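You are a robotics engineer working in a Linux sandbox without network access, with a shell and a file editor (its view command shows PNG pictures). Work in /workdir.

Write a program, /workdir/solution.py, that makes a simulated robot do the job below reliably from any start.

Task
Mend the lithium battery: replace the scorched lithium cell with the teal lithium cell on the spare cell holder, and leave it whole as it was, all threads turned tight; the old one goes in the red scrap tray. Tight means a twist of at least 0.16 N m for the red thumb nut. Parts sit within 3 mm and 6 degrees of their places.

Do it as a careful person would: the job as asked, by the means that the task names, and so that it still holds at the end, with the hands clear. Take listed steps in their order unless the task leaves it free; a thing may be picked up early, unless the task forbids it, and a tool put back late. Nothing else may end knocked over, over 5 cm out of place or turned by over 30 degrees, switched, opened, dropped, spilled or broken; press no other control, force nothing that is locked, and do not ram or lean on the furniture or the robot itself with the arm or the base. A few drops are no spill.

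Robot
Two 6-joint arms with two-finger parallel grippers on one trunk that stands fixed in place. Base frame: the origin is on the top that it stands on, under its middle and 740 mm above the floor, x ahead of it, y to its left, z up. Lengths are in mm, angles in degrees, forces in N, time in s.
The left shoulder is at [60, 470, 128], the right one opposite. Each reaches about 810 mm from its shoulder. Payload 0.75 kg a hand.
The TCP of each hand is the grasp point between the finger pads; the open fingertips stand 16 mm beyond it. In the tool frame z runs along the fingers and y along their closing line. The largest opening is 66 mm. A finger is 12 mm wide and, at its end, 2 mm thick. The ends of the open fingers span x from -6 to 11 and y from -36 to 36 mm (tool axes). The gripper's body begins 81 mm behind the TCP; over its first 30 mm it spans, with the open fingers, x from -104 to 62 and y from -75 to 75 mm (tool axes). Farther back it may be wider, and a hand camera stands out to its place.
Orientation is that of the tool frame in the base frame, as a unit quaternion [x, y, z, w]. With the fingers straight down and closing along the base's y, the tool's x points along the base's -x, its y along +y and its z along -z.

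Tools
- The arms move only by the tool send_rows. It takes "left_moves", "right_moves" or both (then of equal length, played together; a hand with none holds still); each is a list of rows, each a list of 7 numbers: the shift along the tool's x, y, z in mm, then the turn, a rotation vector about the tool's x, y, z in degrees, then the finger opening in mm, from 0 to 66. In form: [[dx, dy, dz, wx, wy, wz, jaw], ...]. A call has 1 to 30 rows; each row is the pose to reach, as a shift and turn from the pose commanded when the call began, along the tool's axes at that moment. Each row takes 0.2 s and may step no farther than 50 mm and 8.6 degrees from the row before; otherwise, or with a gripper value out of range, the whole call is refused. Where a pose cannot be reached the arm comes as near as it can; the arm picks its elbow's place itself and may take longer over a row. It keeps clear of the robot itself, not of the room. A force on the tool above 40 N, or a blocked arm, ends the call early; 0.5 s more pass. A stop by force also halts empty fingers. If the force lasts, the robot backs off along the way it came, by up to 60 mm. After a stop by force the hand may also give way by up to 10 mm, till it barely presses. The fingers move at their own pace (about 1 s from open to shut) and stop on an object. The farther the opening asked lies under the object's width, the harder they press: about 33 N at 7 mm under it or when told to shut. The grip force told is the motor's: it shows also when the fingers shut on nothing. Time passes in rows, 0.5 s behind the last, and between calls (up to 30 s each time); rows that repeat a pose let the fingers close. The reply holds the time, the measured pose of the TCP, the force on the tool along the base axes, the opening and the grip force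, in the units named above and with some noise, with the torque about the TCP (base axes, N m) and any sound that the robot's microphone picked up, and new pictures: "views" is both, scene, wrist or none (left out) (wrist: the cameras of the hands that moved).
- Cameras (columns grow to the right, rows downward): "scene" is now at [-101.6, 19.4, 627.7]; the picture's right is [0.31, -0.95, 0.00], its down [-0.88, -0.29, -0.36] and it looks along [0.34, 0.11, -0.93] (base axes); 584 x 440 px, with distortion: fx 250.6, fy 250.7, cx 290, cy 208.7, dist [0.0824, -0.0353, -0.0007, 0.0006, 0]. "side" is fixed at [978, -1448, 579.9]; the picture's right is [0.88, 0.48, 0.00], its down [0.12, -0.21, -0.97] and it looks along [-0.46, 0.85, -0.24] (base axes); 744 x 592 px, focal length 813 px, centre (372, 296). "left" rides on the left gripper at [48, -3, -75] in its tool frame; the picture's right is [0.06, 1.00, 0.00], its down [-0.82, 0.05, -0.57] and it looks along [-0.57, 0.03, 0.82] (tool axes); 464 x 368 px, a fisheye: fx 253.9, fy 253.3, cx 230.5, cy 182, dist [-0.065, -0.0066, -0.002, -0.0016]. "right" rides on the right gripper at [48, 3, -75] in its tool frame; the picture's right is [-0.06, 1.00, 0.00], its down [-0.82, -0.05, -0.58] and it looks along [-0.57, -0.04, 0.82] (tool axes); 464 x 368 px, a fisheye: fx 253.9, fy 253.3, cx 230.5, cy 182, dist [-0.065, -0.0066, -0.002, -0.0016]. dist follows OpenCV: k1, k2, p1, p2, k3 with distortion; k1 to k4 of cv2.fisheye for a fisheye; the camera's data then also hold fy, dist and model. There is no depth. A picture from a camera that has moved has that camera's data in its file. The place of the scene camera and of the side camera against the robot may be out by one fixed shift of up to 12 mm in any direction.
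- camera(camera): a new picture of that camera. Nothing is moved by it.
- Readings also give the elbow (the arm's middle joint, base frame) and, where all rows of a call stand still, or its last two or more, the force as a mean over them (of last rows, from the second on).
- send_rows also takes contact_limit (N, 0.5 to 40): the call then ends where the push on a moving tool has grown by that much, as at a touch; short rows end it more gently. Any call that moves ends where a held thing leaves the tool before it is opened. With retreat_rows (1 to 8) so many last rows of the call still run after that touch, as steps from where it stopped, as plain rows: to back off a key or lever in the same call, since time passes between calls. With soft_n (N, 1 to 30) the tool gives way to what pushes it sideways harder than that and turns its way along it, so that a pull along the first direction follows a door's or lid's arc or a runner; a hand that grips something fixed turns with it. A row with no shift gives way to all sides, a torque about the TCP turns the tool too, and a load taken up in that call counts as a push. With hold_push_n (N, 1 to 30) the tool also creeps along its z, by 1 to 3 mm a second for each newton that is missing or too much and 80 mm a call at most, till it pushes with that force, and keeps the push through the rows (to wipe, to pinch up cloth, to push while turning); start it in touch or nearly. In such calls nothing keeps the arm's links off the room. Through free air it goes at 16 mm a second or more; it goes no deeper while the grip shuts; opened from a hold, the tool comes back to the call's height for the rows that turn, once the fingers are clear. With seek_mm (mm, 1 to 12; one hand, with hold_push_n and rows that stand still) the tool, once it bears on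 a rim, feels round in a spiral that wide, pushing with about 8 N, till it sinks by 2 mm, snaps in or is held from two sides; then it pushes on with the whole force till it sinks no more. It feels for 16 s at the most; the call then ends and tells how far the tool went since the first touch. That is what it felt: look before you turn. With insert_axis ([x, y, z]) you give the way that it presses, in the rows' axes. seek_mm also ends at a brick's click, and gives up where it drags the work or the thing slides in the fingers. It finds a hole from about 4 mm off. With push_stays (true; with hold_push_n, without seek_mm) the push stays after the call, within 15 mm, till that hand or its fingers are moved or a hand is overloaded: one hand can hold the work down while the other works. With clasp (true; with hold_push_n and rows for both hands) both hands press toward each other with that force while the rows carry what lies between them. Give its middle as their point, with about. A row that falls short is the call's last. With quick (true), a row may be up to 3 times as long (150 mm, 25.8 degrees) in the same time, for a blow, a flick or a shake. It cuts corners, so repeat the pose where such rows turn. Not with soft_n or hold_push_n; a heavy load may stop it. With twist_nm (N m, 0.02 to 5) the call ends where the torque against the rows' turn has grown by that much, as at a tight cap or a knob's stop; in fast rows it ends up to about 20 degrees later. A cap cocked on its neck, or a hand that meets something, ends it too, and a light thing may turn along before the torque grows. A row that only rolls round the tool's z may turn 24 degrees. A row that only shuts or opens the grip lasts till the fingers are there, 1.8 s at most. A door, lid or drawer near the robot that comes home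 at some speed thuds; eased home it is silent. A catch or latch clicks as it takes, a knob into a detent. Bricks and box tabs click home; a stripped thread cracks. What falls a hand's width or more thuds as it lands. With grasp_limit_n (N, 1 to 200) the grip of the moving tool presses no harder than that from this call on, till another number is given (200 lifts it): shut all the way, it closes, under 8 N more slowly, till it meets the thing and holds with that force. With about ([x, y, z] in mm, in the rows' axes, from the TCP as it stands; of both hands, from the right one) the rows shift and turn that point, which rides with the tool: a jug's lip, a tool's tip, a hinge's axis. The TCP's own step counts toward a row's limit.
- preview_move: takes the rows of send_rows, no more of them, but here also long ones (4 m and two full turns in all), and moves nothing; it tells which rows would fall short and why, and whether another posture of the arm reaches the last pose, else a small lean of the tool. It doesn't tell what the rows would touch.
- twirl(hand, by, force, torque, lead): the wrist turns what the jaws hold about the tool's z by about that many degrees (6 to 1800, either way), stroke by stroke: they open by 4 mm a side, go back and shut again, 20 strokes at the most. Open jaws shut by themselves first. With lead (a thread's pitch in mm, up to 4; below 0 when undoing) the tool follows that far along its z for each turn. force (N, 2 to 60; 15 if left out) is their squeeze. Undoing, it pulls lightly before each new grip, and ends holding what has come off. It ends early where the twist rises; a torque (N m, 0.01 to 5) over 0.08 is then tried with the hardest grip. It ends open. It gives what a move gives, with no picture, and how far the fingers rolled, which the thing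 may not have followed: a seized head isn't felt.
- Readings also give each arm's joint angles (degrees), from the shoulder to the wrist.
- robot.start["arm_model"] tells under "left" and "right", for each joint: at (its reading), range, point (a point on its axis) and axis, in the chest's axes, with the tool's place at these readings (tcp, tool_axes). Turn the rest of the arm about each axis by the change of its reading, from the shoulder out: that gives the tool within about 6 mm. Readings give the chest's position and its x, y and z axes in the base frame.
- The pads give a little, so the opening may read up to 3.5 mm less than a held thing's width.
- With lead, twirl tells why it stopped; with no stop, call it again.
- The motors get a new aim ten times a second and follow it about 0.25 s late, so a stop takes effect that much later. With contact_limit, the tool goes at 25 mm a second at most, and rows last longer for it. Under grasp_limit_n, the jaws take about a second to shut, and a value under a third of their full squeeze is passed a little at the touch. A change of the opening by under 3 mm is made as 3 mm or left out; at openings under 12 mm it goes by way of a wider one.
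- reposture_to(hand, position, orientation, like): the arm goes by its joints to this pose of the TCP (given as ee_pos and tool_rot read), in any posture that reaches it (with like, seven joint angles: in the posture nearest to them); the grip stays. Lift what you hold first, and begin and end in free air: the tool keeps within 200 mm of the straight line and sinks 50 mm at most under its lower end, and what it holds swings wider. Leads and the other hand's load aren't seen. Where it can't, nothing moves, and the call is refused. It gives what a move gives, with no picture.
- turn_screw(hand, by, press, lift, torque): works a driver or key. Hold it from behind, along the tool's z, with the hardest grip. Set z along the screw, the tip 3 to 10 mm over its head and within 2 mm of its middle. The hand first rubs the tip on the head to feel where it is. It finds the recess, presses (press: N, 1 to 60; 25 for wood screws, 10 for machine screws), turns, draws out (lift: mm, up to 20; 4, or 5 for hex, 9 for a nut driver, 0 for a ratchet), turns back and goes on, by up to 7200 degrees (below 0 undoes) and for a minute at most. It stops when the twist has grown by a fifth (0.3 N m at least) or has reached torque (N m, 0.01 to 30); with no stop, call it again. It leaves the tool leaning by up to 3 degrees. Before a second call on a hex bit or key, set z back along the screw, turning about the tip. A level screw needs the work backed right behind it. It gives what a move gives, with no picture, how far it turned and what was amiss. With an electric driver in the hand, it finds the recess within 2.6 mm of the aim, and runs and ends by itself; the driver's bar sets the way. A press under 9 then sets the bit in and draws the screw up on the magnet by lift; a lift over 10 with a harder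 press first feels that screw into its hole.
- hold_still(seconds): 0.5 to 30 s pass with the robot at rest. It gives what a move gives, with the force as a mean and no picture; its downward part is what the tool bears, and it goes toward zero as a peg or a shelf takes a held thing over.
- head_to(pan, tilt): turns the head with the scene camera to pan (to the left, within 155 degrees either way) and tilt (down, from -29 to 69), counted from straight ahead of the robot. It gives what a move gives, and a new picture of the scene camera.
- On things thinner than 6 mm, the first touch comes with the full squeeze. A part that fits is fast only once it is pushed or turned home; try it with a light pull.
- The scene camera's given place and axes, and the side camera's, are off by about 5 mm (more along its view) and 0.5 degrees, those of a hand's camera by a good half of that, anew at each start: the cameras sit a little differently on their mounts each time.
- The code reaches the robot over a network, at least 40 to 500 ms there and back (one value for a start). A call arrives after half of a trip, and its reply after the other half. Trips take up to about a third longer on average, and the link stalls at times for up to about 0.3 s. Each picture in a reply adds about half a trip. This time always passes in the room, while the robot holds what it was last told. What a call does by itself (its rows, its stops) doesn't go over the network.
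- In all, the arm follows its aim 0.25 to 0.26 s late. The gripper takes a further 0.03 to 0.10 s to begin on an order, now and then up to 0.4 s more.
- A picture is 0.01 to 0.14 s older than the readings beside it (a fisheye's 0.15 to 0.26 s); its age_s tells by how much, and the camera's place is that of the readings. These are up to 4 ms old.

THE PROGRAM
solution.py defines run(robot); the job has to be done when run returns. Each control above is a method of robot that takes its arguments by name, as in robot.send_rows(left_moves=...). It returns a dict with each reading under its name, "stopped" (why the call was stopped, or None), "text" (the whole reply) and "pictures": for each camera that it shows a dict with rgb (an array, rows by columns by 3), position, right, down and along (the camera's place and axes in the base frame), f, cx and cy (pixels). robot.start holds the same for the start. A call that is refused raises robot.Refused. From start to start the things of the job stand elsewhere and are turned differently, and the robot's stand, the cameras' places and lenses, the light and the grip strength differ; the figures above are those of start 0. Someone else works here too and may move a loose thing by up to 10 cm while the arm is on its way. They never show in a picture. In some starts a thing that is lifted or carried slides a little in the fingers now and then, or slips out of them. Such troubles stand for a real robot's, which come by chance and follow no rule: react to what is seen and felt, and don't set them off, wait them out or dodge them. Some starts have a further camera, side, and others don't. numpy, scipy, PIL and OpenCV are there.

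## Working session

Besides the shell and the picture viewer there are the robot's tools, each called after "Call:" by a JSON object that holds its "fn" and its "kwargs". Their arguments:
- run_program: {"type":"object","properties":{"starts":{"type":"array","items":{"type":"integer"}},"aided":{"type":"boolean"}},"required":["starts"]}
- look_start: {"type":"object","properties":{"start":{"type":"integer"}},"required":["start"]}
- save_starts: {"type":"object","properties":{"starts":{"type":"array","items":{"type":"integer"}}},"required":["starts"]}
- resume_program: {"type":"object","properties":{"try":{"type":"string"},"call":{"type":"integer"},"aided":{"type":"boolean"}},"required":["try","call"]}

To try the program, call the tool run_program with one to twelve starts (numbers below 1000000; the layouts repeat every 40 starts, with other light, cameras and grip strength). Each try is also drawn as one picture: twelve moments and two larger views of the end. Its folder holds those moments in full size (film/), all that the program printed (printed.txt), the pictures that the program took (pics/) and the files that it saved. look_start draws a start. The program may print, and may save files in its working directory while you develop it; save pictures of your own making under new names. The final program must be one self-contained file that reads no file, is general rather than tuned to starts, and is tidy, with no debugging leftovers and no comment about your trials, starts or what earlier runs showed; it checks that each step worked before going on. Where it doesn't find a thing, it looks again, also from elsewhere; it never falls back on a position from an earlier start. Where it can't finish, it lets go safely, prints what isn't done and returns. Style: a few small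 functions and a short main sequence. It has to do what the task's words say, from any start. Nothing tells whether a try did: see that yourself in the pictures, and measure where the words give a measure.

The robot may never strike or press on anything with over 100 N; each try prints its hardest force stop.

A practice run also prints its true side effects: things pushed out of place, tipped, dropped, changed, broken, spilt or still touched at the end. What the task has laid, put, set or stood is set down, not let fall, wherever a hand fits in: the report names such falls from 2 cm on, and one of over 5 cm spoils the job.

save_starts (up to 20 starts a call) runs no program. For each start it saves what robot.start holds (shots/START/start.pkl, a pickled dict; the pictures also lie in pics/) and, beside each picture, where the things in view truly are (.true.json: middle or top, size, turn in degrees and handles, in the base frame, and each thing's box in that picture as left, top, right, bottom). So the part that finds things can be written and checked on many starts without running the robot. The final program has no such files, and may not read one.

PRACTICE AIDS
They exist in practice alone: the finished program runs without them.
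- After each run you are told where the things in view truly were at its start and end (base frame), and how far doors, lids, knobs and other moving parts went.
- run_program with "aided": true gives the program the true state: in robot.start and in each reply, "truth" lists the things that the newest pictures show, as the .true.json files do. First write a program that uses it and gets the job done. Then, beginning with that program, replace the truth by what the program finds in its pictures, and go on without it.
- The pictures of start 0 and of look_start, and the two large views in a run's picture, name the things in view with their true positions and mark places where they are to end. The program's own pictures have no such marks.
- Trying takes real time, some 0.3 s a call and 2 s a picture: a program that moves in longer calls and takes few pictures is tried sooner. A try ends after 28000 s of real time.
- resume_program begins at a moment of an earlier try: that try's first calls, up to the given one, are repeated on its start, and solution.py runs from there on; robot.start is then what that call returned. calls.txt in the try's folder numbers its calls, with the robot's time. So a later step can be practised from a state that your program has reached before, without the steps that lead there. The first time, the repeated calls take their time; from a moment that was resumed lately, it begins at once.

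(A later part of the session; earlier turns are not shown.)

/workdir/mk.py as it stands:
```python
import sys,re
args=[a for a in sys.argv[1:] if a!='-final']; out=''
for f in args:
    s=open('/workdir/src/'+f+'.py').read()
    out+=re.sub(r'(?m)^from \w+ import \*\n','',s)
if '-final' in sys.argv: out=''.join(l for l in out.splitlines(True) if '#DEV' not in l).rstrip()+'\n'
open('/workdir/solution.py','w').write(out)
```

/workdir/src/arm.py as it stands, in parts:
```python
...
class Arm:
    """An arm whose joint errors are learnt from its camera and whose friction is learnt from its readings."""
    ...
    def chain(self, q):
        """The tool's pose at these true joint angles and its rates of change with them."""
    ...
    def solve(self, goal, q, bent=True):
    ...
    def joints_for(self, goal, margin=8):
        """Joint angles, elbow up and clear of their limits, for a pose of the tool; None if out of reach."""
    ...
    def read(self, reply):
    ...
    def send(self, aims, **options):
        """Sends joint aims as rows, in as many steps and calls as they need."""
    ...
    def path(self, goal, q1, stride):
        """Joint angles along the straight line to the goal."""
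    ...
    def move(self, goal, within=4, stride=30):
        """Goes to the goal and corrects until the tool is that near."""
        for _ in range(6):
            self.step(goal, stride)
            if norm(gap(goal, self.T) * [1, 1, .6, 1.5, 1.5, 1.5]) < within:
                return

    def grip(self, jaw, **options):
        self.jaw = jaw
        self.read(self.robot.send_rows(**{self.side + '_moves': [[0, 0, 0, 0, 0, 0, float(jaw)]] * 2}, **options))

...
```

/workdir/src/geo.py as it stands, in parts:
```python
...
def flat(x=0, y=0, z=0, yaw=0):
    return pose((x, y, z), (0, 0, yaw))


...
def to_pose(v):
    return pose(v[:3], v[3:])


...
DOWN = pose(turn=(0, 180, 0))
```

Call:
{"fn": "run_program", "kwargs": {"starts": [35], "aided": true}}

```text
start 35: the program ran to its end; ended at 102 s after 30 calls; force stops 0; side effects: bp hood is still touched; bp nut0 is still touched; picture: runs/006_start35/film.png
truly, at the start (base frame, mm): battery base middle [255.0, -25.0, 52.0], turned -92.0 degrees; teal lithium cell middle [256.0, 6.0, 41.0], turned -92.0 degrees; teal lithium cell middle [256.0, -15.0, 41.0], turned -92.0 degrees; teal lithium cell middle [283.0, -173.0, 33.0], turned -148.0 degrees; teal lithium cell middle [254.0, -57.0, 41.0], turned -92.0 degrees; grey battery hood middle [255.0, -25.0, 78.0], turned -92.0 degrees; red thumb nut middle [257.0, 35.0, 102.0], turned -92.0 degrees; red thumb nut middle [254.0, -85.0, 102.0], turned -92.0 degrees; scorched lithium cell middle [255.0, -36.0, 41.0], turned -92.0 degrees; red scrap tray top [276.0, 221.0, 4.0], turned -87.0 degrees; battery leaflet middle [469.0, -114.0, 133.0], turned -99.0 degrees; red scrap tray middle [276.0, 221.0, 14.0], turned -87.0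 degrees; spare cell holder middle [254.0, -244.0, 11.0], turned -121.0 degrees; yellow polishing cloth middle [423.0, 360.0, 18.0], its own corners [[497.0, 340.0, 1.0], [512.0, 424.0, 7.0], [339.0, 338.0, 1.0], [414.0, 235.0, 1.0]], 29% lying open
truly, at the end (base frame, mm): battery base middle [255.0, -25.0, 52.0], turned -92.0 degrees; teal lithium cell middle [256.0, 6.0, 41.0], turned -92.0 degrees; teal lithium cell middle [256.0, -15.0, 41.0], turned -92.0 degrees; teal lithium cell middle [283.0, -173.0, 33.0], turned -148.0 degrees; teal lithium cell middle [254.0, -57.0, 41.0], turned -92.0 degrees; grey battery hood middle [255.0, -25.0, 78.0], turned -92.0 degrees; red thumb nut middle [257.0, 35.0, 102.0], turned 39.0 degrees; red thumb nut middle [254.0, -85.0, 102.0], turned -92.0 degrees; scorched lithium cell middle [255.0, -36.0, 41.0], turned -92.0 degrees; red scrap tray top [276.0, 221.0, 4.0], turned -87.0 degrees; red scrap tray middle [276.0, 221.0, 14.0], turned -87.0 degrees; battery leaflet middle [469.0, -114.0, 133.0], turned -99.0 degrees; spare cell holder middle [254.0, -244.0, 11.0], turned -121.0 degrees; yellow polishing cloth middle [423.0, 360.0, 18.0], its own corners [[497.0, 340.0, 1.0], [512.0, 424.0, 7.0], [339.0, 338.0, 1.0], [414.0, 235.0, 1.0]], 29% lying open
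mount [ 2.8  -0.02  0.75 -0.21  0.41  0.09] 0.9743585667663149
fit cal [  4.28 -10.07   1.21  -2.74   0.38  -0.65] 0.90
cal [-1.61  0.27 -0.23  2.62  0.57  0.16 -0.    0.  ] [259.77 -22.02   0.  ] 85.77944640918822 0.5692461661436562
fit cal [-0.08  0.83  0.66  0.03  0.21  0.12] 0.94
cal [ 0.    0.27 -0.17  2.69  0.42 -1.36 -0.01  0.  ] [246.1  -15.77   0.  ] 88.96775832808211 0.4786990471141968
fit cal [-0.02 -0.89 -0.26 -0.45 -0.22 -0.14] 0.91
cal [ 0.    0.02  0.23  2.8   0.32 -0.47 -0.01 -0.  ] [245.31 -16.97   0.  ] 88.03609942800699 0.5736885261641131
fit cal [ 2.3   0.96 -0.62  0.2  -0.81 -0.01] 0.98
cal [ 0.    0.49 -0.53  2.67  0.75 -2.14  0.   -0.  ] [246.03 -15.76   0.  ] 89.67971973773885 0.7974996903632514
fit cal [ 0.86 -0.56 -0.52 -0.06 -0.37 -0.16] 0.87
cal [ 0.    0.48 -0.56  2.64  0.88 -2.54 -0.    0.  ] [245.95 -16.32   0.  ] 90.0468310977176 0.783880214816736
truth [255. -25.   0.] 88.0
fit nut [-0.47  0.47 -0.9   0.06  0.09 -0.08] 0.97
at nut stop None T [245.93  43.65 115.4 ] yaw 89.9 w 40.0 F [-4.1, -12.1, -5.8] M [0.43, -0.07, -0.02]
[-0.31 -0.27 -1.9  -0.31 -0.07  0.15]
twirl stop the arm has no room for the strokes T [243.94  40.82 112.3 ] yaw -111.9 w 23.1 F [10.6, 25.2, 12.0] M [-0.42, 0.33, -0.02]
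   TEXT ['fingers rolled: -133.0', 'strokes: 5', 'stopped: the arm has no room for the strokes']
Traceback (most recent call last):
  File "solution.py", line 520, in run
    _run(REC)
    ~~~~^^^^^
  File "solution.py", line 484, in run
    a.jaw=10; G=a.T; a.step(raised(G,5)); tell(a,'lift');snapshot(a,'held nut'); a.move(raised(G,40)); tell(a,'lift'); snapshot(a,'held nut'); print(truth('nut'))
                     ~~~~~~^^^^^^^^^^^^^
  File "solution.py", line 376, in step
    raise Trouble('the %s arm cannot reach %s' % (self.side, goal[:3, 3].round()))
<run_path>.Trouble: the right arm cannot reach [244.  41. 117.]
```

```bash
cd /workdir && cat > lg.py <<'E'
import sys,pickle,glob; sys.path[:0]=['/workdir/src','/workdir']
import numpy as np, cv2
np.set_printoptions(precision=2, suppress=True, linewidth=200)
def rundir(n,s=None):
    return sorted(glob.glob('/workdir/runs/%03d_start%s'%(n,'*' if s is None else s)))[0]
def load(n,s=None): return pickle.load(open(rundir(n,s)+'/log.pkl','rb'))
def pic(log,i,cam):
    p=dict(log[i][2]['pictures'][cam]); p['rgb']=cv2.imdecode(p['rgb'],1); return p
E
python3 - <<'E'
from lg import *
log,notes=load(6)
print(log[-1][2]['text']); print(log[-2][2]['text'])
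for n in notes:
    if n[0]=='step': print(n[1],n[2],'dq',n[4]-n[3],'err',n[5]-n[4],'sag',n[6],'band',n[7])
E
cat runs/006_start35/calls.txt | tail -4
```

```text
time: 101.7
left_ee_pos: [228.3, 380.7, 331.1]
left_tool_rot: [0.174, 0.985, -0.005, 0.002]
left_wrist_force: [0.3, -0.3, 0.9]
left_moment: [0.0, -0.01, -0.06]
left_width: 66.0
left_grip_force: 0.0
left_joint angles: [27.4, -28.3, 0.0, 96.7, 0.5, 111.2, 7.5]
left_elbow: [-20.0, 510.9, 420.1]
right_ee_pos: [253.0, 38.9, 114.4]
right_tool_rot: [0.84, 0.542, 0.024, 0.018]
right_wrist_force: [10.6, 25.2, 12.0]
right_moment: [-0.42, 0.33, -0.02]
right_width: 23.1
right_grip_force: 16.6
right_joint angles: [70.5, 40.7, 0.0, 49.9, -3.3, 88.4, -175.2]
right_elbow: [140.2, -243.0, 316.9]
chest position: [0.0, 0.1, 128.1]
chest axes: [[1.0, 0.0, 0.0001], [0.0, 1.0, 0.0], [-0.0001, 0.0, 1.0]]
head pan, tilt: [11.8, 62.7]
fingers rolled: -133.0
strokes: 5
stopped: the arm has no room for the strokes
time: 59.0
left_ee_pos: [228.2, 380.8, 331.2]
left_tool_rot: [0.174, 0.985, -0.005, 0.003]
left_wrist_force: [-0.7, 0.1, 0.1]
left_mean force: [-0.53, 0.61, 0.07]
left_moment: [0.0, 0.02, -0.01]
left_width: 66.0
left_grip_force: 0.1
left_joint angles: [27.5, -28.3, 0.0, 96.7, 0.5, 111.3, 7.5]
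left_elbow: [-20.0, 510.9, 420.1]
right_ee_pos: [255.1, 41.7, 117.7]
right_tool_rot: [-0.69, 0.723, -0.015, 0.018]
right_wrist_force: [-4.7, -10.9, -5.6]
right_mean force: [-4.38, -11.53, -5.74]
right_moment: [0.42, -0.07, -0.07]
right_width: 40.0
right_grip_force: 0.1
right_joint angles: [70.0, 41.6, 0.0, 47.5, -2.5, 89.8, -17.4]
right_elbow: [143.1, -240.9, 312.8]
right joints allow a turn about the tool's z of: [190.0, -150.0]
chest position: [0.0, 0.1, 128.1]
chest axes: [[1.0, 0.0, 0.0], [0.0, 1.0, 0.0], [0.0, 0.0, 1.0]]
head pan, tilt: [11.8, 62.7]
1 left dq [-24.08 -45.65  32.88  -0.1   12.2  -43.96] err [-0.54 -0.57  0.35  0.4   0.12 -0.4 ] sag [0. 0. 0. 0. 0. 0.] band [0.3  1.   0.75 0.35 0.35 0.35]
2 right dq [-24.13 -45.79  33.02  -0.01  12.09 -44.  ] err [-1.15 -1.04  0.62  0.38 -0.01 -0.61] sag [0. 0. 0. 0. 0. 0.] band [0.3  1.   0.75 0.35 0.35 0.35]
4 right dq [ 38.72  51.11 -33.78  -0.41 -16.88 -29.75] err [ 0.97  0.57 -0.31 -0.75  0.04  0.51] sag [ 0.63  0.57 -0.34 -0.21  0.01  0.34] band [0.24 0.94 0.69 0.39 0.35 0.29]
6 right dq [ 0.76  2.35  4.14 -1.86 -7.4  -0.54] err [ 0.3  -0.05  0.51 -0.28 -0.28  0.31] sag [ 0.1   0.26 -0.17  0.2  -0.02  0.06] band [0.18 0.88 0.63 0.33 0.34 0.35]
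8 right dq [  1.47   2.78 -11.69   0.18   8.78 -55.41] err [ 0.04  0.67 -0.64  0.04  0.32 -0.21] sag [-0.06  0.29 -0.45  0.36  0.14 -0.11] band [0.12 0.89 0.57 0.27 0.29 0.41]
10 right dq [ -2.05   0.95  -2.07  -0.07   0.76 117.24] err [ 0.03  0.22 -0.22 -0.03 -0.05  0.24] sag [-0.08 -0.08 -0.1   0.34 -0.04  0.  ] band [0.11 0.83 0.51 0.26 0.23 0.37]
12 right dq [ -1.83 -13.92  12.29   0.1    1.47 -60.37] err [-0.02  0.38  0.48  0.38 -0.4   0.1 ] sag [-0.1  -0.2   0.02  0.36 -0.01 -0.13] band [0.12 0.79 0.47 0.26 0.24 0.32]
14 right dq [  4.99  26.48 -25.68  -0.37  -1.33   3.21] err [-0.16 -0.21 -0.03 -0.32  0.42 -0.16] sag [-0.09 -0.41 -0.24  0.15  0.21 -0.18] band [0.12 0.85 0.41 0.2  0.3  0.34]
15 right dq [ 0.16  0.21  0.03  0.32 -0.42  0.16] err [ 0.    0.3  -0.27 -0.02  0.21  0.04] sag [-0.   -0.3  -0.23  0.33 -0.02 -0.09] band [0.15 0.89 0.4  0.14 0.24 0.37]
17 right dq [ 0.01 -1.01  4.88  0.02 -4.07 -0.03] err [ 0.06  0.76 -0.27 -0.15  0.09 -0.06] sag [-0.   -0.46 -0.08  0.34 -0.14 -0.12] band [0.15 0.83 0.42 0.14 0.28 0.36]
18 right dq [-0.06 -0.76  0.27  0.15 -0.09  0.06] err [ 0.07  0.6  -0.06 -0.01 -0.38  0.27] sag [-0.04 -0.88  0.07  0.42 -0.19 -0.09] band [0.15 0.89 0.47 0.15 0.3  0.36]
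19 right dq [-0.07 -0.6   0.06  0.01  0.38 -0.27] err [ 0.06  0.    0.06  0.03  0.12 -0.28] sag [-0.08 -1.21  0.1   0.43  0.02 -0.23] band [0.15 0.95 0.48 0.15 0.24 0.33]
20 right dq [-0.06 -0.   -0.06 -0.03 -0.12  0.28] err [ 0.03 -0.06 -0.27  0.05  0.22  0.01] sag [-0.11 -1.21  0.07  0.42 -0.05 -0.08] band [0.16 0.95 0.48 0.15 0.22 0.27]
21 right dq [-0.03  0.06  0.27 -0.05 -0.22 -0.01] err [ 0.05 -0.03  0.57  0.05 -0.28  0.04] sag [-0.13 -1.18  0.22  0.39 -0.17 -0.09] band [0.17 0.95 0.44 0.16 0.26 0.27]
22 right dq [-0.05  0.03 -0.57 -0.05  0.28 -0.04] err [ 0.04 -0.08 -0.25 -0.08  0.31  0.01] sag [-0.15 -1.17 -0.09  0.36 -0.01 -0.11] band [0.17 0.95 0.38 0.16 0.21 0.27]
23 right dq [-0.04 -0.08  3.22  0.08 -3.12 -0.01] err [ 0.06  0.04  0.2  -0.05 -0.11  0.02] sag [-0.17 -1.12  0.04  0.4  -0.18 -0.11] band [0.17 0.96 0.34 0.15 0.15 0.27]
24 right dq [-0.06 -0.04 -0.2   0.05  0.11 -0.02] err [ 0.07 -0.1   0.47 -0.07 -0.4   0.03] sag [-0.21 -1.14 -0.07  0.43 -0.12 -0.12] band [0.18 0.95 0.3  0.16 0.12 0.27]
25 right dq [-0.07  0.1  -0.47  0.07  0.4  -0.03] err [-0.   -0.15 -0.3   0.05  0.21 -0.08] sag [-0.25 -1.09 -0.32  0.47  0.1  -0.14] band [0.19 0.95 0.36 0.17 0.18 0.27]
26 right dq [ 0.    0.15  0.3  -0.05 -0.21  0.08] err [-0.01 -0.16 -0.31  0.04  0.18  0.15] sag [-0.24 -1.01 -0.16  0.44 -0.02 -0.1 ] band [0.19 0.98 0.3  0.16 0.14 0.27]
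27 right dq [ 0.01  0.16  0.31 -0.04 -0.18 -0.15] err [ 0.01 -0.18  0.2  -0.06 -0.   -0.19] sag [-0.24 -0.92  0.01  0.42 -0.12 -0.18] band [0.19 1.01 0.36 0.16 0.18 0.25]
28 right dq [-0.01  0.18 -0.2   0.06  0.    0.19] err [-0.08 -0.17 -0.05  0.17 -0.04  0.06] sag [-0.24 -0.82 -0.09  0.45 -0.12 -0.07] band [0.19 1.04 0.32 0.16 0.18 0.21]
27 56.3 s send_rows
28 57.9 s send_rows
29 59.0 s send_rows
30 101.7 s twirl
```

View /workdir/runs/006_start35/film.png

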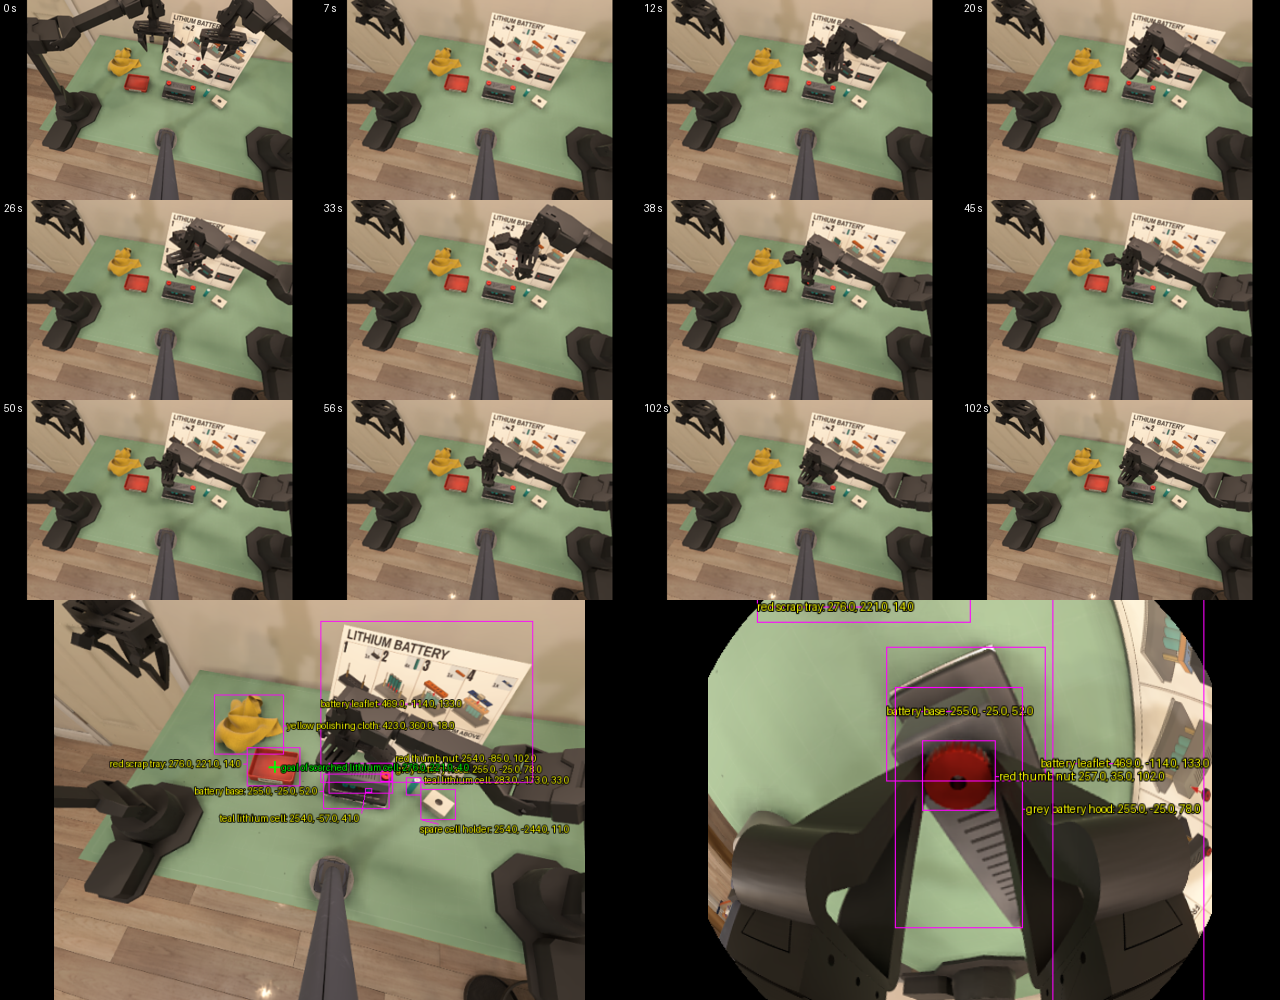

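```bash
cd /workdir && cat > t2.py <<'E'
from lg import *
from arm import *
class R: pass
def series(log,side):
    r=R(); r.start=log[0][2]; a=Arm(r,side); cmd=a.command; out=[]
    for i,(name,k,rep) in enumerate(log[1:],1):
        if name!='send_rows' or side+'_moves' not in k: continue
        cmd=cmd@to_pose(np.array(k[side+'_moves'][-1][:6])); a.read(rep); qc=a.solve(cmd,a.q,False)
        J=a.chain(a.q)[1]; F=np.array(rep.get(side+'_mean force',rep[side+'_wrist_force'])); M=np.array(rep[side+'_moment'])
        tau=np.degrees(J[:3].T@F)/1000+J[3:].T@M
        out.append(np.r_[i,rep['time'],qc,a.q,tau])
    return np.array(out)
if __name__=='__main__':
  for n,sides in ((5,('right','left')),(6,('right',))):
    log,_=load(n)
    for side in sides:
        D=series(log,side)[2:-1]; lag=D[:,2:8]-D[:,8:14]; tau=D[:,14:20]
        for j in range(6):
            A=np.c_[lag[:,j],np.ones(len(D))]; x=np.linalg.lstsq(A,tau[:,j],rcond=None)[0]
            print(n,side,j,'kp %.2f Nm/deg  zero at lag %.2f  res %.3f Nm = %.3f deg; tau range'%(x[0],-x[1]/x[0],np.std(tau[:,j]-A@x),np.std(tau[:,j]-A@x)/abs(x[0])),np.percentile(tau[:,j],[2,98]))
  for d in D[-14:]: print(int(d[0]),d[2:8]-d[8:14],d[14:20],d[8:14])
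E
python3 t2.py
```

```text
5 right 0 kp -1.17 Nm/deg  zero at lag -0.31  res 0.210 Nm = 0.179 deg; tau range [-0.4   0.57]
5 right 1 kp -0.11 Nm/deg  zero at lag 7.67  res 1.106 Nm = 10.266 deg; tau range [-1.24  2.74]
5 right 2 kp -8.50 Nm/deg  zero at lag -0.31  res 1.754 Nm = 0.206 deg; tau range [-5.32  5.64]
5 right 3 kp -0.13 Nm/deg  zero at lag 1.12  res 0.188 Nm = 1.464 deg; tau range [-0.33  0.42]
5 right 4 kp -3.66 Nm/deg  zero at lag -0.08  res 2.062 Nm = 0.563 deg; tau range [-3.6   3.29]
5 right 5 kp -0.09 Nm/deg  zero at lag -0.61  res 0.033 Nm = 0.349 deg; tau range [-0.08  0.08]
5 left 0 kp -1.25 Nm/deg  zero at lag -0.17  res 0.269 Nm = 0.214 deg; tau range [-0.49  0.81]
5 left 1 kp -0.05 Nm/deg  zero at lag 21.42  res 1.600 Nm = 33.533 deg; tau range [-1.75  3.61]
5 left 2 kp -8.53 Nm/deg  zero at lag -0.13  res 2.174 Nm = 0.255 deg; tau range [-6.27  6.54]
5 left 3 kp -0.12 Nm/deg  zero at lag 0.79  res 0.178 Nm = 1.437 deg; tau range [-0.29  0.38]
5 left 4 kp 2.21 Nm/deg  zero at lag 0.03  res 2.586 Nm = 1.168 deg; tau range [-4.42  3.98]
5 left 5 kp -0.06 Nm/deg  zero at lag -0.16  res 0.026 Nm = 0.461 deg; tau range [-0.05  0.06]
6 right 0 kp -0.57 Nm/deg  zero at lag -0.04  res 0.295 Nm = 0.522 deg; tau range [-0.58  0.58]
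6 right 1 kp 0.44 Nm/deg  zero at lag -3.46  res 2.332 Nm = 5.245 deg; tau range [-3.43  4.67]
6 right 2 kp -0.91 Nm/deg  zero at lag 1.29  res 4.311 Nm = 4.727 deg; tau range [-7.97  6.66]
6 right 3 kp -0.26 Nm/deg  zero at lag 0.49  res 0.117 Nm = 0.449 deg; tau range [-0.25  0.2 ]
6 right 4 kp -3.18 Nm/deg  zero at lag 0.09  res 2.901 Nm = 0.912 deg; tau range [-6.28  3.98]
6 right 5 kp 0.02 Nm/deg  zero at lag -0.60  res 0.029 Nm = 1.628 deg; tau range [-0.07  0.04]
15 [-0.01 -0.6   0.04  0.35 -0.23 -0.14] [0.1  3.12 4.38 0.21 2.96 0.02] [ 70.11  42.99  39.8   -2.67  96.68 -17.41]
16 [-0.01 -0.59  0.07  0.35 -0.23 -0.14] [ 0.02  2.96  4.08  0.18  2.71 -0.  ] [ 70.11  42.99  39.77  -2.67  96.67 -17.41]
17 [-0.07 -1.22  0.19  0.49 -0.23 -0.06] [ 0.04  4.38  5.31 -0.    2.97 -0.01] [ 70.18  42.73  44.38  -2.79  92.69 -17.49]
18 [-0.11 -1.48  0.13  0.44  0.19 -0.36] [ 0.39 -3.13 -7.48  0.08 -6.08 -0.01] [ 70.19  42.57  44.59  -2.66  92.22 -17.17]
19 [-0.13 -1.22  0.05  0.4  -0.1   0.05] [0.2  4.41 5.16 0.11 2.8  0.04] [ 70.17  41.97  44.71  -2.62  92.73 -17.72]
20 [-0.14 -1.16  0.35  0.37 -0.27 -0.09] [ 0.54  1.13  0.47  0.13 -0.25  0.02] [ 70.15  41.91  44.38  -2.6   92.82 -17.42]
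21 [-0.17 -1.15 -0.35  0.34  0.12 -0.12] [ 0.4   4.92  5.41  0.16  2.74 -0.  ] [ 70.17  41.94  45.22  -2.59  92.32 -17.4 ]
22 [-0.19 -1.08  0.16  0.44 -0.32 -0.12] [0.04 1.59 1.13 0.18 0.13 0.05] [ 70.16  41.89  44.41  -2.72  92.91 -17.42]
23 [-0.23 -1.16 -0.16  0.45 -0.07 -0.13] [-0.6   0.88 -1.24 -0.35 -1.92 -0.06] [ 70.18  41.84  47.83  -2.69  89.68 -17.41]
24 [-0.28 -1.04 -0.54  0.5   0.27 -0.15] [ 0.14 -3.7  -8.44 -0.15 -6.47 -0.  ] [ 70.19  41.71  48.1   -2.71  89.4  -17.4 ]
25 [-0.24 -0.94 -0.02  0.42 -0.11 -0.06] [-0.05  2.47  2.54 -0.05  1.02  0.03] [ 70.11  41.66  47.32  -2.6   90.   -17.51]
26 [-0.24 -0.85  0.16  0.4  -0.2  -0.24] [ 0.35 -1.79 -3.79 -0.04 -2.74  0.01] [ 70.11  41.64  47.31  -2.61  89.97 -17.29]
27 [-0.25 -0.74 -0.18  0.48 -0.12  0.01] [ 0.27 -1.77 -3.76  0.11 -2.93  0.02] [ 70.13  41.63  47.82  -2.71  89.79 -17.63]
28 [-0.16 -0.65 -0.04  0.28 -0.08 -0.13] [-0.28  2.88  3.83  0.07  2.14  0.04] [ 70.03  41.63  47.58  -2.47  89.75 -17.37]
```

```bash
cd /workdir && cat > src/exp4.py <<'E'
from arm import *
def run(robot):
    a=Arm(robot,'right'); a.move(flat(230,-380,330,20)@DOWN,30)
    for G in (flat(246,43,200,90)@DOWN,flat(150,-150,200,90)@DOWN):
        q=a.joints_for(G); a.send(a.path(G,q,30)); q=q.copy()
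        def hold(n):
            for i in range(n): a.grip(66)
        hold(6)
        for j in (2,1):
            e=np.eye(6)[j]
            for d in (.5,.5,.5,-.5,-.5,-.5,-.5,-.5,-.5,.5,.5,.5): q=q+e*d*(1.4 if j==1 else 1); a.send([q]); hold(2)
            for d in (1,-1,1.5,-1.5): a.send([q+e*d,q+e*d,q+e*d,q]); hold(2)
E
python3 mk.py geo vis arm exp4 rec
```

```text
(no output)
```

Call:
{"fn": "run_program", "kwargs": {"starts": [35], "aided": true}}

```text
start 35: the program ran to its end; ended at 4 s after 1 calls; force stops 0; side effects: none; picture: runs/007_start35/film.png
truly, at the start (base frame, mm): battery base middle [255.0, -25.0, 52.0], turned -92.0 degrees; teal lithium cell middle [256.0, 6.0, 41.0], turned -92.0 degrees; teal lithium cell middle [256.0, -15.0, 41.0], turned -92.0 degrees; teal lithium cell middle [283.0, -173.0, 33.0], turned -148.0 degrees; teal lithium cell middle [254.0, -57.0, 41.0], turned -92.0 degrees; grey battery hood middle [255.0, -25.0, 78.0], turned -92.0 degrees; red thumb nut middle [257.0, 35.0, 102.0], turned -92.0 degrees; red thumb nut middle [254.0, -85.0, 102.0], turned -92.0 degrees; scorched lithium cell middle [255.0, -36.0, 41.0], turned -92.0 degrees; red scrap tray top [276.0, 221.0, 4.0], turned -87.0 degrees; battery leaflet middle [469.0, -114.0, 133.0], turned -99.0 degrees; red scrap tray middle [276.0, 221.0, 14.0], turned -87.0 degrees; spare cell holder middle [254.0, -244.0, 11.0], turned -121.0 degrees; yellow polishing cloth middle [423.0, 360.0, 18.0], its own corners [[497.0, 340.0, 1.0], [512.0, 424.0, 7.0], [339.0, 338.0, 1.0], [414.0, 235.0, 1.0]], 29% lying open
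truly, at the end (base frame, mm): battery base middle [255.0, -25.0, 52.0], turned -92.0 degrees; teal lithium cell middle [256.0, 6.0, 41.0], turned -92.0 degrees; teal lithium cell middle [256.0, -15.0, 41.0], turned -92.0 degrees; teal lithium cell middle [283.0, -173.0, 33.0], turned -148.0 degrees; teal lithium cell middle [254.0, -57.0, 41.0], turned -92.0 degrees; grey battery hood middle [255.0, -25.0, 78.0], turned -92.0 degrees; red thumb nut middle [257.0, 35.0, 102.0], turned -92.0 degrees; red thumb nut middle [254.0, -85.0, 102.0], turned -92.0 degrees; scorched lithium cell middle [255.0, -36.0, 41.0], turned -92.0 degrees; red scrap tray top [276.0, 221.0, 4.0], turned -87.0 degrees; red scrap tray middle [276.0, 221.0, 14.0], turned -87.0 degrees; battery leaflet middle [469.0, -114.0, 133.0], turned -99.0 degrees; yellow polishing cloth middle [423.0, 360.0, 18.0], its own corners [[497.0, 340.0, 1.0], [512.0, 424.0, 7.0], [339.0, 338.0, 1.0], [414.0, 235.0, 1.0]], 29% lying open; spare cell holder middle [254.0, -244.0, 11.0], turned -121.0 degrees
Traceback (most recent call last):
  File "solution.py", line 477, in run
    _run(REC)
    ~~~~^^^^^
  File "solution.py", line 446, in run
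    q=a.joints_for(G); a.send(a.path(G,q,30)); q=q.copy()
                              ~~~~~~^^^^^^^^
  File "solution.py", line 365, in path
    count = int(max(norm(goal[:3, 3] - self.T[:3, 3]) / stride, abs(q1 - self.q).max() / 7.5)) + 1
                                                                    ~~~^~~~~~~~
TypeError: unsupported operand type(s) for -: 'NoneType' and 'float'
```

```bash
cd /workdir && cat > t3.py <<'E'
from t2 import *
log,_=load(7); D=series(log,'right')
for k,d in enumerate(D[1:108]):
    rep=log[int(d[0])][2]
    print(int(d[0]),'%.1f'%d[1],len(log[int(d[0])][1]['right_moves']),'cmd',d[[3,4,6]],'q',d[[9,10,12]],'lag',(d[2:8]-d[8:14])[[1,2,4]],'F',rep['right_wrist_force'])
E
python3 t3.py
```

```text
(no output)
```

```bash
cd /workdir && sed -i 's/flat(246,43,200,90)/flat(246,30,160,90)/' src/exp4.py && python3 mk.py geo vis arm exp4 rec && sed -i 's/load(7)/load(8)/' t3.py && python3 - <<'E'
from lg import *
from arm import *
class R: pass
r=R(); r.start=pickle.load(open('shots/35/start.pkl','rb')); a=Arm(r,'right')
print(a.points,a.tool[:3,3])
for z in (20,60,115,150,200,250,300):
    print(z,[(rr,a.joints_for(flat(60+rr,-470,z,0)@DOWN) is not None and int(a.joints_for(flat(60+rr,-470,z,0)@DOWN)[2])) for rr in (100,150,200,500,520,540,560,570,580,590)])
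E
```

```text
[[  60.  -469.9   80.1]
 [  60.  -469.9  128.1]
 [ 151.9 -352.3  395.1]
 [ 273.7 -196.4  424.4]
 [ 334.6 -118.4  439. ]
 [ 333.7 -119.5  334.3]] [ 333.  -120.4  239.3]
20 [(100, 165), (150, 157), (200, 148), (500, 77), (520, 69), (540, 61), (560, 52), (570, 46), (580, 39), (590, 30)]
60 [(100, 159), (150, 152), (200, 144), (500, 74), (520, 66), (540, 58), (560, 47), (570, 41), (580, 33), (590, False)]
115 [(100, 150), (150, 144), (200, 137), (500, 67), (520, 59), (540, 50), (560, 37), (570, 27), (580, False), (590, False)]
150 [(100, 143), (150, 138), (200, 132), (500, 62), (520, 53), (540, 42), (560, 23), (570, False), (580, False), (590, False)]
200 [(100, 134), (150, 129), (200, 123), (500, 51), (520, 40), (540, 18), (560, False), (570, False), (580, False), (590, False)]
250 [(100, 123), (150, 119), (200, 113), (500, 33), (520, False), (540, False), (560, False), (570, False), (580, False), (590, False)]
300 [(100, 112), (150, 108), (200, 102), (500, False), (520, False), (540, False), (560, False), (570, False), (580, False), (590, False)]
```

Call:
{"fn": "run_program", "kwargs": {"starts": [35], "aided": true}}

```text
start 35: the program ran to its end; ended at 247 s after 207 calls; force stops 0; side effects: none; picture: runs/008_start35/film.png
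truly, at the start (base frame, mm): battery base middle [255.0, -25.0, 52.0], turned -92.0 degrees; teal lithium cell middle [256.0, 6.0, 41.0], turned -92.0 degrees; teal lithium cell middle [256.0, -15.0, 41.0], turned -92.0 degrees; teal lithium cell middle [283.0, -173.0, 33.0], turned -148.0 degrees; teal lithium cell middle [254.0, -57.0, 41.0], turned -92.0 degrees; grey battery hood middle [255.0, -25.0, 78.0], turned -92.0 degrees; red thumb nut middle [257.0, 35.0, 102.0], turned -92.0 degrees; red thumb nut middle [254.0, -85.0, 102.0], turned -92.0 degrees; scorched lithium cell middle [255.0, -36.0, 41.0], turned -92.0 degrees; red scrap tray top [276.0, 221.0, 4.0], turned -87.0 degrees; battery leaflet middle [469.0, -114.0, 133.0], turned -99.0 degrees; red scrap tray middle [276.0, 221.0, 14.0], turned -87.0 degrees; spare cell holder middle [254.0, -244.0, 11.0], turned -121.0 degrees; yellow polishing cloth middle [423.0, 360.0, 18.0], its own corners [[497.0, 340.0, 1.0], [512.0, 424.0, 7.0], [339.0, 338.0, 1.0], [414.0, 235.0, 1.0]], 29% lying open
truly, at the end (base frame, mm): battery base middle [255.0, -25.0, 52.0], turned -92.0 degrees; teal lithium cell middle [256.0, 6.0, 41.0], turned -92.0 degrees; teal lithium cell middle [256.0, -15.0, 41.0], turned -92.0 degrees; teal lithium cell middle [283.0, -173.0, 33.0], turned -148.0 degrees; teal lithium cell middle [254.0, -57.0, 41.0], turned -92.0 degrees; grey battery hood middle [255.0, -25.0, 78.0], turned -92.0 degrees; red thumb nut middle [257.0, 35.0, 102.0], turned -92.0 degrees; red thumb nut middle [254.0, -85.0, 102.0], turned -92.0 degrees; scorched lithium cell middle [255.0, -36.0, 41.0], turned -92.0 degrees; red scrap tray top [276.0, 221.0, 4.0], turned -87.0 degrees; spare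 cell holder middle [254.0, -244.0, 11.0], turned -121.0 degrees; red scrap tray middle [276.0, 221.0, 14.0], turned -87.0 degrees; battery leaflet middle [469.0, -114.0, 133.0], turned -99.0 degrees; yellow polishing cloth middle [423.0, 360.0, 18.0], its own corners [[497.0, 340.0, 1.0], [512.0, 424.0, 7.0], [339.0, 338.0, 1.0], [414.0, 235.0, 1.0]], 29% lying open
```

```bash
cd /workdir && python3 t3.py
```

```text
2 7.2 15 cmd [39.2  43.77 97.08] q [38.91 44.   96.91] lag [ 0.29 -0.23  0.17] F [-10.3, -29.0, -10.6]
3 8.4 2 cmd [39.2  43.76 97.08] q [39.23 43.42 97.11] lag [-0.03  0.34 -0.03] F [-10.6, -28.7, -9.0]
4 9.5 2 cmd [39.2  43.76 97.08] q [39.23 43.41 97.06] lag [-0.02  0.35  0.02] F [-9.9, -25.6, -8.7]
5 10.7 2 cmd [39.2  43.76 97.08] q [39.26 43.32 97.11] lag [-0.06  0.44 -0.03] F [-8.4, -24.9, -6.9]
6 11.9 2 cmd [39.2  43.76 97.08] q [39.28 43.29 97.08] lag [-0.08  0.47 -0.  ] F [-8.3, -23.0, -6.2]
7 13.1 2 cmd [39.2  43.76 97.08] q [39.32 43.23 97.1 ] lag [-0.12  0.53 -0.02] F [-7.5, -20.6, -5.9]
8 14.2 2 cmd [39.2  43.76 97.08] q [39.33 43.22 97.09] lag [-0.13  0.54 -0.01] F [-7.2, -18.7, -5.9]
9 15.3 1 cmd [39.2  44.26 97.08] q [39.38 43.91 96.92] lag [-0.18  0.35  0.16] F [0.6, 0.0, 2.0]
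10 16.5 2 cmd [39.2  44.26 97.08] q [39.38 43.9  97.01] lag [-0.18  0.36  0.06] F [-6.7, -19.7, -7.3]
11 17.9 2 cmd [39.2  44.26 97.08] q [39.41 43.85 97.04] lag [-0.21  0.42  0.04] F [-6.8, -16.6, -4.8]
12 18.9 1 cmd [39.2  44.76 97.08] q [39.41 44.47 96.94] lag [-0.21  0.29  0.14] F [5.7, 14.5, 8.4]
13 20.0 2 cmd [39.2  44.76 97.08] q [39.45 44.53 96.89] lag [-0.25  0.23  0.19] F [5.3, 13.3, 7.5]
14 21.2 2 cmd [39.2  44.76 97.08] q [39.43 44.61 96.86] lag [-0.23  0.15  0.21] F [5.2, 11.3, 7.3]
15 22.1 1 cmd [39.2  45.26 97.08] q [39.42 44.57 97.33] lag [-0.22  0.69 -0.25] F [2.5, 5.2, 4.8]
16 23.3 2 cmd [39.2  45.27 97.08] q [39.44 44.6  97.31] lag [-0.24  0.67 -0.23] F [2.8, 6.7, 4.9]
17 24.5 2 cmd [39.2  45.27 97.08] q [39.45 44.62 97.35] lag [-0.25  0.65 -0.27] F [2.9, 4.9, 4.8]
18 25.6 1 cmd [39.2  44.76 97.08] q [39.47 44.54 97.35] lag [-0.27  0.22 -0.28] F [-5.0, -11.5, -3.1]
19 26.8 2 cmd [39.2  44.76 97.08] q [39.5  44.45 97.37] lag [-0.3   0.31 -0.29] F [-7.1, -17.2, -5.8]
20 28.0 2 cmd [39.2  44.76 97.08] q [39.49 44.44 97.35] lag [-0.29  0.32 -0.27] F [-5.7, -16.6, -4.6]
21 29.0 1 cmd [39.2  44.26 97.08] q [39.54 44.08 97.38] lag [-0.34  0.18 -0.31] F [-8.9, -24.4, -9.6]
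22 30.2 2 cmd [39.2  44.26 97.08] q [39.52 44.07 97.34] lag [-0.32  0.19 -0.26] F [-8.6, -23.3, -8.2]
23 31.3 2 cmd [39.2  44.26 97.08] q [39.54 44.   97.37] lag [-0.34  0.26 -0.29] F [-7.7, -20.8, -7.2]
24 32.3 1 cmd [39.2  43.76 97.08] q [39.52 43.84 97.38] lag [-0.32 -0.08 -0.3 ] F [-8.8, -24.0, -9.7]
25 33.5 2 cmd [39.2  43.76 97.08] q [39.53 43.8  97.36] lag [-0.33 -0.03 -0.28] F [-0.2, -1.6, 1.2]
26 34.7 2 cmd [39.2  43.76 97.08] q [39.53 43.79 97.35] lag [-0.33 -0.02 -0.28] F [0.2, -1.1, 0.5]
27 35.7 1 cmd [39.2  43.26 97.08] q [39.56 43.55 96.92] lag [-0.36 -0.29  0.16] F [4.2, 9.9, 4.8]
28 36.8 2 cmd [39.2  43.26 97.08] q [39.57 43.55 96.91] lag [-0.36 -0.29  0.16] F [4.2, 8.2, 4.1]
29 38.0 2 cmd [39.2  43.26 97.08] q [39.52 43.61 96.88] lag [-0.32 -0.35  0.2 ] F [4.3, 7.0, 2.7]
30 39.1 1 cmd [39.2  42.76 97.08] q [39.51 42.66 97.41] lag [-0.3   0.1  -0.33] F [-9.1, -25.0, -10.2]
31 40.2 2 cmd [39.2  42.76 97.08] q [39.49 42.45 97.44] lag [-0.3   0.32 -0.37] F [-8.3, -24.5, -9.2]
32 41.4 2 cmd [39.2  42.76 97.08] q [39.53 42.35 97.49] lag [-0.33  0.42 -0.42] F [-7.8, -21.1, -8.7]
33 42.3 1 cmd [39.2  42.26 97.08] q [39.54 42.29 97.51] lag [-0.34 -0.03 -0.43] F [-6.3, -19.4, -7.9]
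34 43.5 2 cmd [39.2  42.26 97.08] q [39.56 42.23 97.48] lag [-0.36  0.03 -0.4 ] F [-5.7, -18.3, -6.4]
35 44.7 2 cmd [39.2  42.26 97.08] q [39.55 42.21 97.43] lag [-0.35  0.05 -0.35] F [-6.4, -16.4, -5.7]
36 45.7 1 cmd [39.2  42.77 97.07] q [39.57 42.64 97.03] lag [-0.37  0.13  0.05] F [-2.2, -8.6, -3.4]
37 46.9 2 cmd [39.2  42.77 97.07] q [39.57 42.62 97.13] lag [-0.37  0.15 -0.06] F [-5.4, -13.7, -6.3]
38 48.0 2 cmd [39.2  42.77 97.07] q [39.59 42.57 97.18] lag [-0.39  0.2  -0.1 ] F [-5.2, -11.4, -5.6]
39 49.0 1 cmd [39.2  43.27 97.07] q [39.62 43.02 97.1 ] lag [-0.43  0.25 -0.02] F [7.2, 18.7, 9.0]
40 50.2 2 cmd [39.2  43.27 97.07] q [39.61 43.18 96.99] lag [-0.42  0.09  0.08] F [6.8, 16.7, 7.6]
41 51.4 2 cmd [39.2  43.26 97.08] q [39.62 43.22 97.  ] lag [-0.42  0.04  0.08] F [6.4, 14.4, 7.2]
42 52.3 1 cmd [39.2  43.77 97.07] q [39.58 43.32 96.93] lag [-0.39  0.44  0.14] F [5.4, 16.0, 6.0]
43 53.5 2 cmd [39.2  43.77 97.07] q [39.59 43.41 97.  ] lag [-0.39  0.36  0.07] F [5.5, 15.3, 5.3]
44 54.6 2 cmd [39.2  43.77 97.07] q [39.59 43.45 97.02] lag [-0.39  0.31  0.05] F [4.0, 14.0, 6.2]
45 56.2 4 cmd [39.2  43.76 97.08] q [39.59 43.35 97.54] lag [-0.4   0.42 -0.46] F [-9.7, -25.7, -9.2]
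46 57.4 2 cmd [39.2  43.77 97.07] q [39.59 43.06 97.64] lag [-0.4   0.71 -0.57] F [-8.6, -26.0, -9.7]
47 58.5 2 cmd [39.2  43.76 97.08] q [39.64 42.93 97.69] lag [-0.44  0.83 -0.61] F [-4.1, -13.8, -4.6]
48 60.2 4 cmd [39.2  43.76 97.08] q [39.62 42.75 97.44] lag [-0.42  1.01 -0.37] F [0.3, 1.0, 1.1]
49 61.4 2 cmd [39.2  43.76 97.08] q [39.61 42.85 97.42] lag [-0.41  0.91 -0.34] F [4.3, 12.3, 5.5]
50 62.5 2 cmd [39.2  43.76 97.08] q [39.65 42.86 97.39] lag [-0.45  0.9  -0.32] F [3.2, 11.0, 5.9]
51 64.1 4 cmd [39.2  43.76 97.08] q [39.66 44.45 97.13] lag [-0.46 -0.69 -0.05] F [-6.4, -16.2, -9.1]
52 65.4 2 cmd [39.2  43.76 97.08] q [39.62 44.42 97.09] lag [-0.42 -0.66 -0.02] F [-1.6, -3.9, -2.5]
53 66.5 2 cmd [39.2  43.76 97.08] q [39.61 44.35 97.15] lag [-0.41 -0.59 -0.07] F [-1.7, -1.9, -2.8]
54 68.2 4 cmd [39.2  43.76 97.08] q [39.61 43.87 97.01] lag [-0.41 -0.11  0.07] F [2.0, 7.4, 1.0]
55 69.4 2 cmd [39.2  43.76 97.08] q [39.6  43.87 97.02] lag [-0.4  -0.11  0.06] F [-1.2, -0.1, -1.1]
56 70.5 2 cmd [39.2  43.76 97.08] q [39.61 43.83 97.06] lag [-0.41 -0.07  0.01] F [-0.4, 1.3, -0.4]
57 71.5 1 cmd [39.9  43.76 97.08] q [39.62 43.81 97.09] lag [ 0.28 -0.04 -0.01] F [-7.6, -20.3, -6.6]
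58 72.6 2 cmd [39.9  43.76 97.08] q [39.65 43.75 97.1 ] lag [ 0.25  0.01 -0.02] F [-7.2, -17.4, -5.3]
59 73.8 2 cmd [39.9  43.76 97.08] q [39.63 43.76 97.09] lag [ 0.27  0.01 -0.02] F [-5.8, -16.5, -5.5]
60 74.7 1 cmd [40.6  43.76 97.08] q [40.15 43.66 97.4 ] lag [ 0.45  0.1  -0.32] F [-11.5, -28.2, -9.3]
61 75.9 2 cmd [40.6  43.76 97.08] q [40.21 43.57 97.47] lag [ 0.39  0.19 -0.39] F [-10.4, -27.0, -8.7]
62 77.0 2 cmd [40.6  43.76 97.08] q [40.23 43.51 97.5 ] lag [ 0.37  0.25 -0.42] F [-9.2, -24.6, -7.1]
63 78.0 1 cmd [41.3  43.76 97.08] q [40.45 43.53 97.32] lag [ 0.85  0.23 -0.24] F [2.0, 5.4, 7.7]
64 79.1 2 cmd [41.3  43.76 97.08] q [40.49 43.57 97.27] lag [ 0.82  0.19 -0.19] F [1.5, 4.8, 6.9]
65 80.3 2 cmd [41.3  43.76 97.08] q [40.5  43.65 97.22] lag [ 0.8   0.11 -0.15] F [0.4, 3.1, 5.6]
66 81.3 1 cmd [40.6  43.76 97.08] q [40.5  43.68 97.21] lag [ 0.1   0.08 -0.14] F [1.4, 5.2, 3.7]
67 82.5 2 cmd [40.6  43.76 97.08] q [40.51 43.7  97.22] lag [ 0.09  0.06 -0.14] F [4.4, 11.1, 6.6]
68 83.6 2 cmd [40.6  43.76 97.08] q [40.54 43.72 97.24] lag [ 0.06  0.05 -0.16] F [3.4, 9.6, 4.5]
69 84.6 1 cmd [39.9  43.76 97.08] q [40.5  43.78 97.21] lag [-0.6  -0.02 -0.14] F [5.9, 16.4, 4.1]
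70 85.8 2 cmd [39.9  43.76 97.08] q [40.5  43.81 97.23] lag [-0.6  -0.05 -0.15] F [5.7, 13.3, 4.0]
71 86.9 2 cmd [39.9  43.76 97.08] q [40.47 43.85 97.19] lag [-0.57 -0.09 -0.11] F [5.1, 13.5, 4.1]
72 87.9 1 cmd [39.2  43.76 97.08] q [40.49 43.88 97.17] lag [-1.29 -0.12 -0.1 ] F [0.4, -2.2, -4.7]
73 89.0 2 cmd [39.2  43.76 97.08] q [40.45 43.87 97.16] lag [-1.25 -0.11 -0.08] F [-0.3, -1.9, -5.2]
74 90.2 2 cmd [39.2  43.76 97.08] q [40.43 43.81 97.19] lag [-1.23 -0.05 -0.11] F [0.1, 0.1, -3.8]
75 91.2 1 cmd [38.5  43.76 97.08] q [40.39 43.85 97.21] lag [-1.89 -0.09 -0.14] F [9.6, 23.5, 4.5]
76 92.3 2 cmd [38.5  43.76 97.08] q [40.31 43.88 97.09] lag [-1.81 -0.12 -0.01] F [10.1, 29.2, 5.3]
77 93.6 2 cmd [38.5  43.76 97.08] q [40.28 43.89 97.1 ] lag [-1.78 -0.13 -0.02] F [10.2, 26.8, 4.1]
78 94.6 1 cmd [37.8  43.76 97.08] q [39.92 43.88 97.18] lag [-2.12 -0.12 -0.11] F [2.3, 6.7, -6.3]
79 95.8 2 cmd [37.8  43.76 97.08] q [39.82 43.88 97.25] lag [-2.02 -0.12 -0.17] F [3.2, 8.2, -5.2]
80 97.0 2 cmd [37.8  43.76 97.08] q [39.81 43.83 97.21] lag [-2.01 -0.07 -0.13] F [2.4, 8.1, -5.6]
81 97.9 1 cmd [37.1  43.76 97.08] q [39.21 43.85 97.24] lag [-2.11 -0.09 -0.16] F [3.9, 12.6, -2.4]
82 99.2 2 cmd [37.1  43.76 97.08] q [39.18 43.78 97.18] lag [-2.08 -0.02 -0.11] F [4.0, 12.9, -2.0]
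83 100.4 2 cmd [37.1  43.76 97.08] q [39.12 43.78 97.23] lag [-2.02 -0.02 -0.15] F [4.2, 12.9, -1.6]
84 101.4 1 cmd [37.8  43.76 97.08] q [39.11 43.57 97.33] lag [-1.31  0.19 -0.25] F [-0.5, -1.5, -5.2]
85 102.6 2 cmd [37.8  43.76 97.08] q [39.08 43.53 97.33] lag [-1.28  0.23 -0.25] F [-2.6, -6.4, -7.6]
86 103.7 2 cmd [37.8  43.76 97.08] q [39.07 43.45 97.35] lag [-1.27  0.31 -0.27] F [-1.9, -4.7, -6.5]
87 104.7 1 cmd [38.5  43.77 97.07] q [39.05 43.11 97.5 ] lag [-0.55  0.66 -0.43] F [-3.1, -9.5, -3.8]
88 105.8 2 cmd [38.5  43.76 97.08] q [39.06 43.06 97.54] lag [-0.56  0.7  -0.46] F [-2.4, -7.3, -2.8]
89 107.0 2 cmd [38.5  43.76 97.08] q [39.07 43.04 97.53] lag [-0.57  0.72 -0.45] F [-3.8, -6.8, -3.2]
90 108.0 1 cmd [39.2  43.76 97.08] q [39.06 43.04 97.45] lag [ 0.14  0.72 -0.37] F [-4.8, -10.5, -2.0]
91 109.1 2 cmd [39.2  43.76 97.08] q [39.1  43.01 97.47] lag [ 0.1   0.75 -0.39] F [-4.4, -11.8, -1.6]
92 110.3 2 cmd [39.2  43.76 97.08] q [39.11 43.02 97.47] lag [ 0.09  0.74 -0.39] F [-4.9, -11.2, -2.3]
93 111.9 4 cmd [39.2  43.76 97.08] q [39.79 43.27 97.43] lag [-0.58  0.49 -0.36] F [-4.7, -10.3, -5.3]
94 113.1 2 cmd [39.2  43.76 97.08] q [39.78 43.27 97.44] lag [-0.58  0.49 -0.36] F [-4.6, -8.8, -4.6]
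95 114.2 2 cmd [39.2  43.76 97.08] q [39.77 43.25 97.44] lag [-0.57  0.51 -0.36] F [-3.3, -8.7, -4.8]
96 115.9 4 cmd [39.2  43.76 97.08] q [39.81 43.58 97.  ] lag [-0.6   0.18  0.08] F [6.7, 16.5, 6.7]
97 117.0 2 cmd [39.2  43.76 97.08] q [39.8  43.6  97.01] lag [-0.6   0.16  0.07] F [6.9, 16.9, 5.5]
98 118.2 2 cmd [39.2  43.76 97.08] q [39.78 43.67 96.99] lag [-0.58  0.09  0.09] F [5.7, 14.2, 5.2]
99 119.8 4 cmd [39.2  43.76 97.08] q [40.82 42.87 97.63] lag [-1.62  0.89 -0.55] F [-4.6, -14.6, -10.3]
100 120.9 2 cmd [39.2  43.76 97.08] q [40.82 42.8  97.67] lag [-1.62  0.96 -0.59] F [0.9, -0.4, -3.0]
101 122.1 2 cmd [39.2  43.76 97.08] q [40.81 42.76 97.7 ] lag [-1.61  1.   -0.62] F [-1.5, -3.0, -4.7]
102 123.6 4 cmd [39.2  43.76 97.08] q [39.92 43.22 97.51] lag [-0.72  0.54 -0.43] F [-4.6, -11.7, -7.1]
103 124.8 2 cmd [39.2  43.76 97.08] q [39.91 43.19 97.57] lag [-0.71  0.57 -0.49] F [-4.1, -12.5, -5.6]
104 125.9 2 cmd [39.2  43.76 97.08] q [39.92 43.13 97.61] lag [-0.72  0.63 -0.54] F [-3.9, -10.8, -5.2]
105 128.3 8 cmd [ -4.81 101.    83.85] q [-3.3  99.88 84.21] lag [-1.51  1.12 -0.36] F [5.6, 16.3, 6.1]
106 129.4 2 cmd [ -4.81 101.    83.85] q [ -3.35 100.04  84.18] lag [-1.46  0.96 -0.33] F [5.8, 15.8, 4.7]
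107 130.6 2 cmd [ -4.81 101.    83.85] q [ -3.39 100.1   84.16] lag [-1.42  0.91 -0.31] F [4.1, 15.1, 4.8]
108 131.8 2 cmd [ -4.81 101.    83.85] q [ -3.42 100.13  84.15] lag [-1.39  0.87 -0.3 ] F [4.8, 13.5, 2.4]
```

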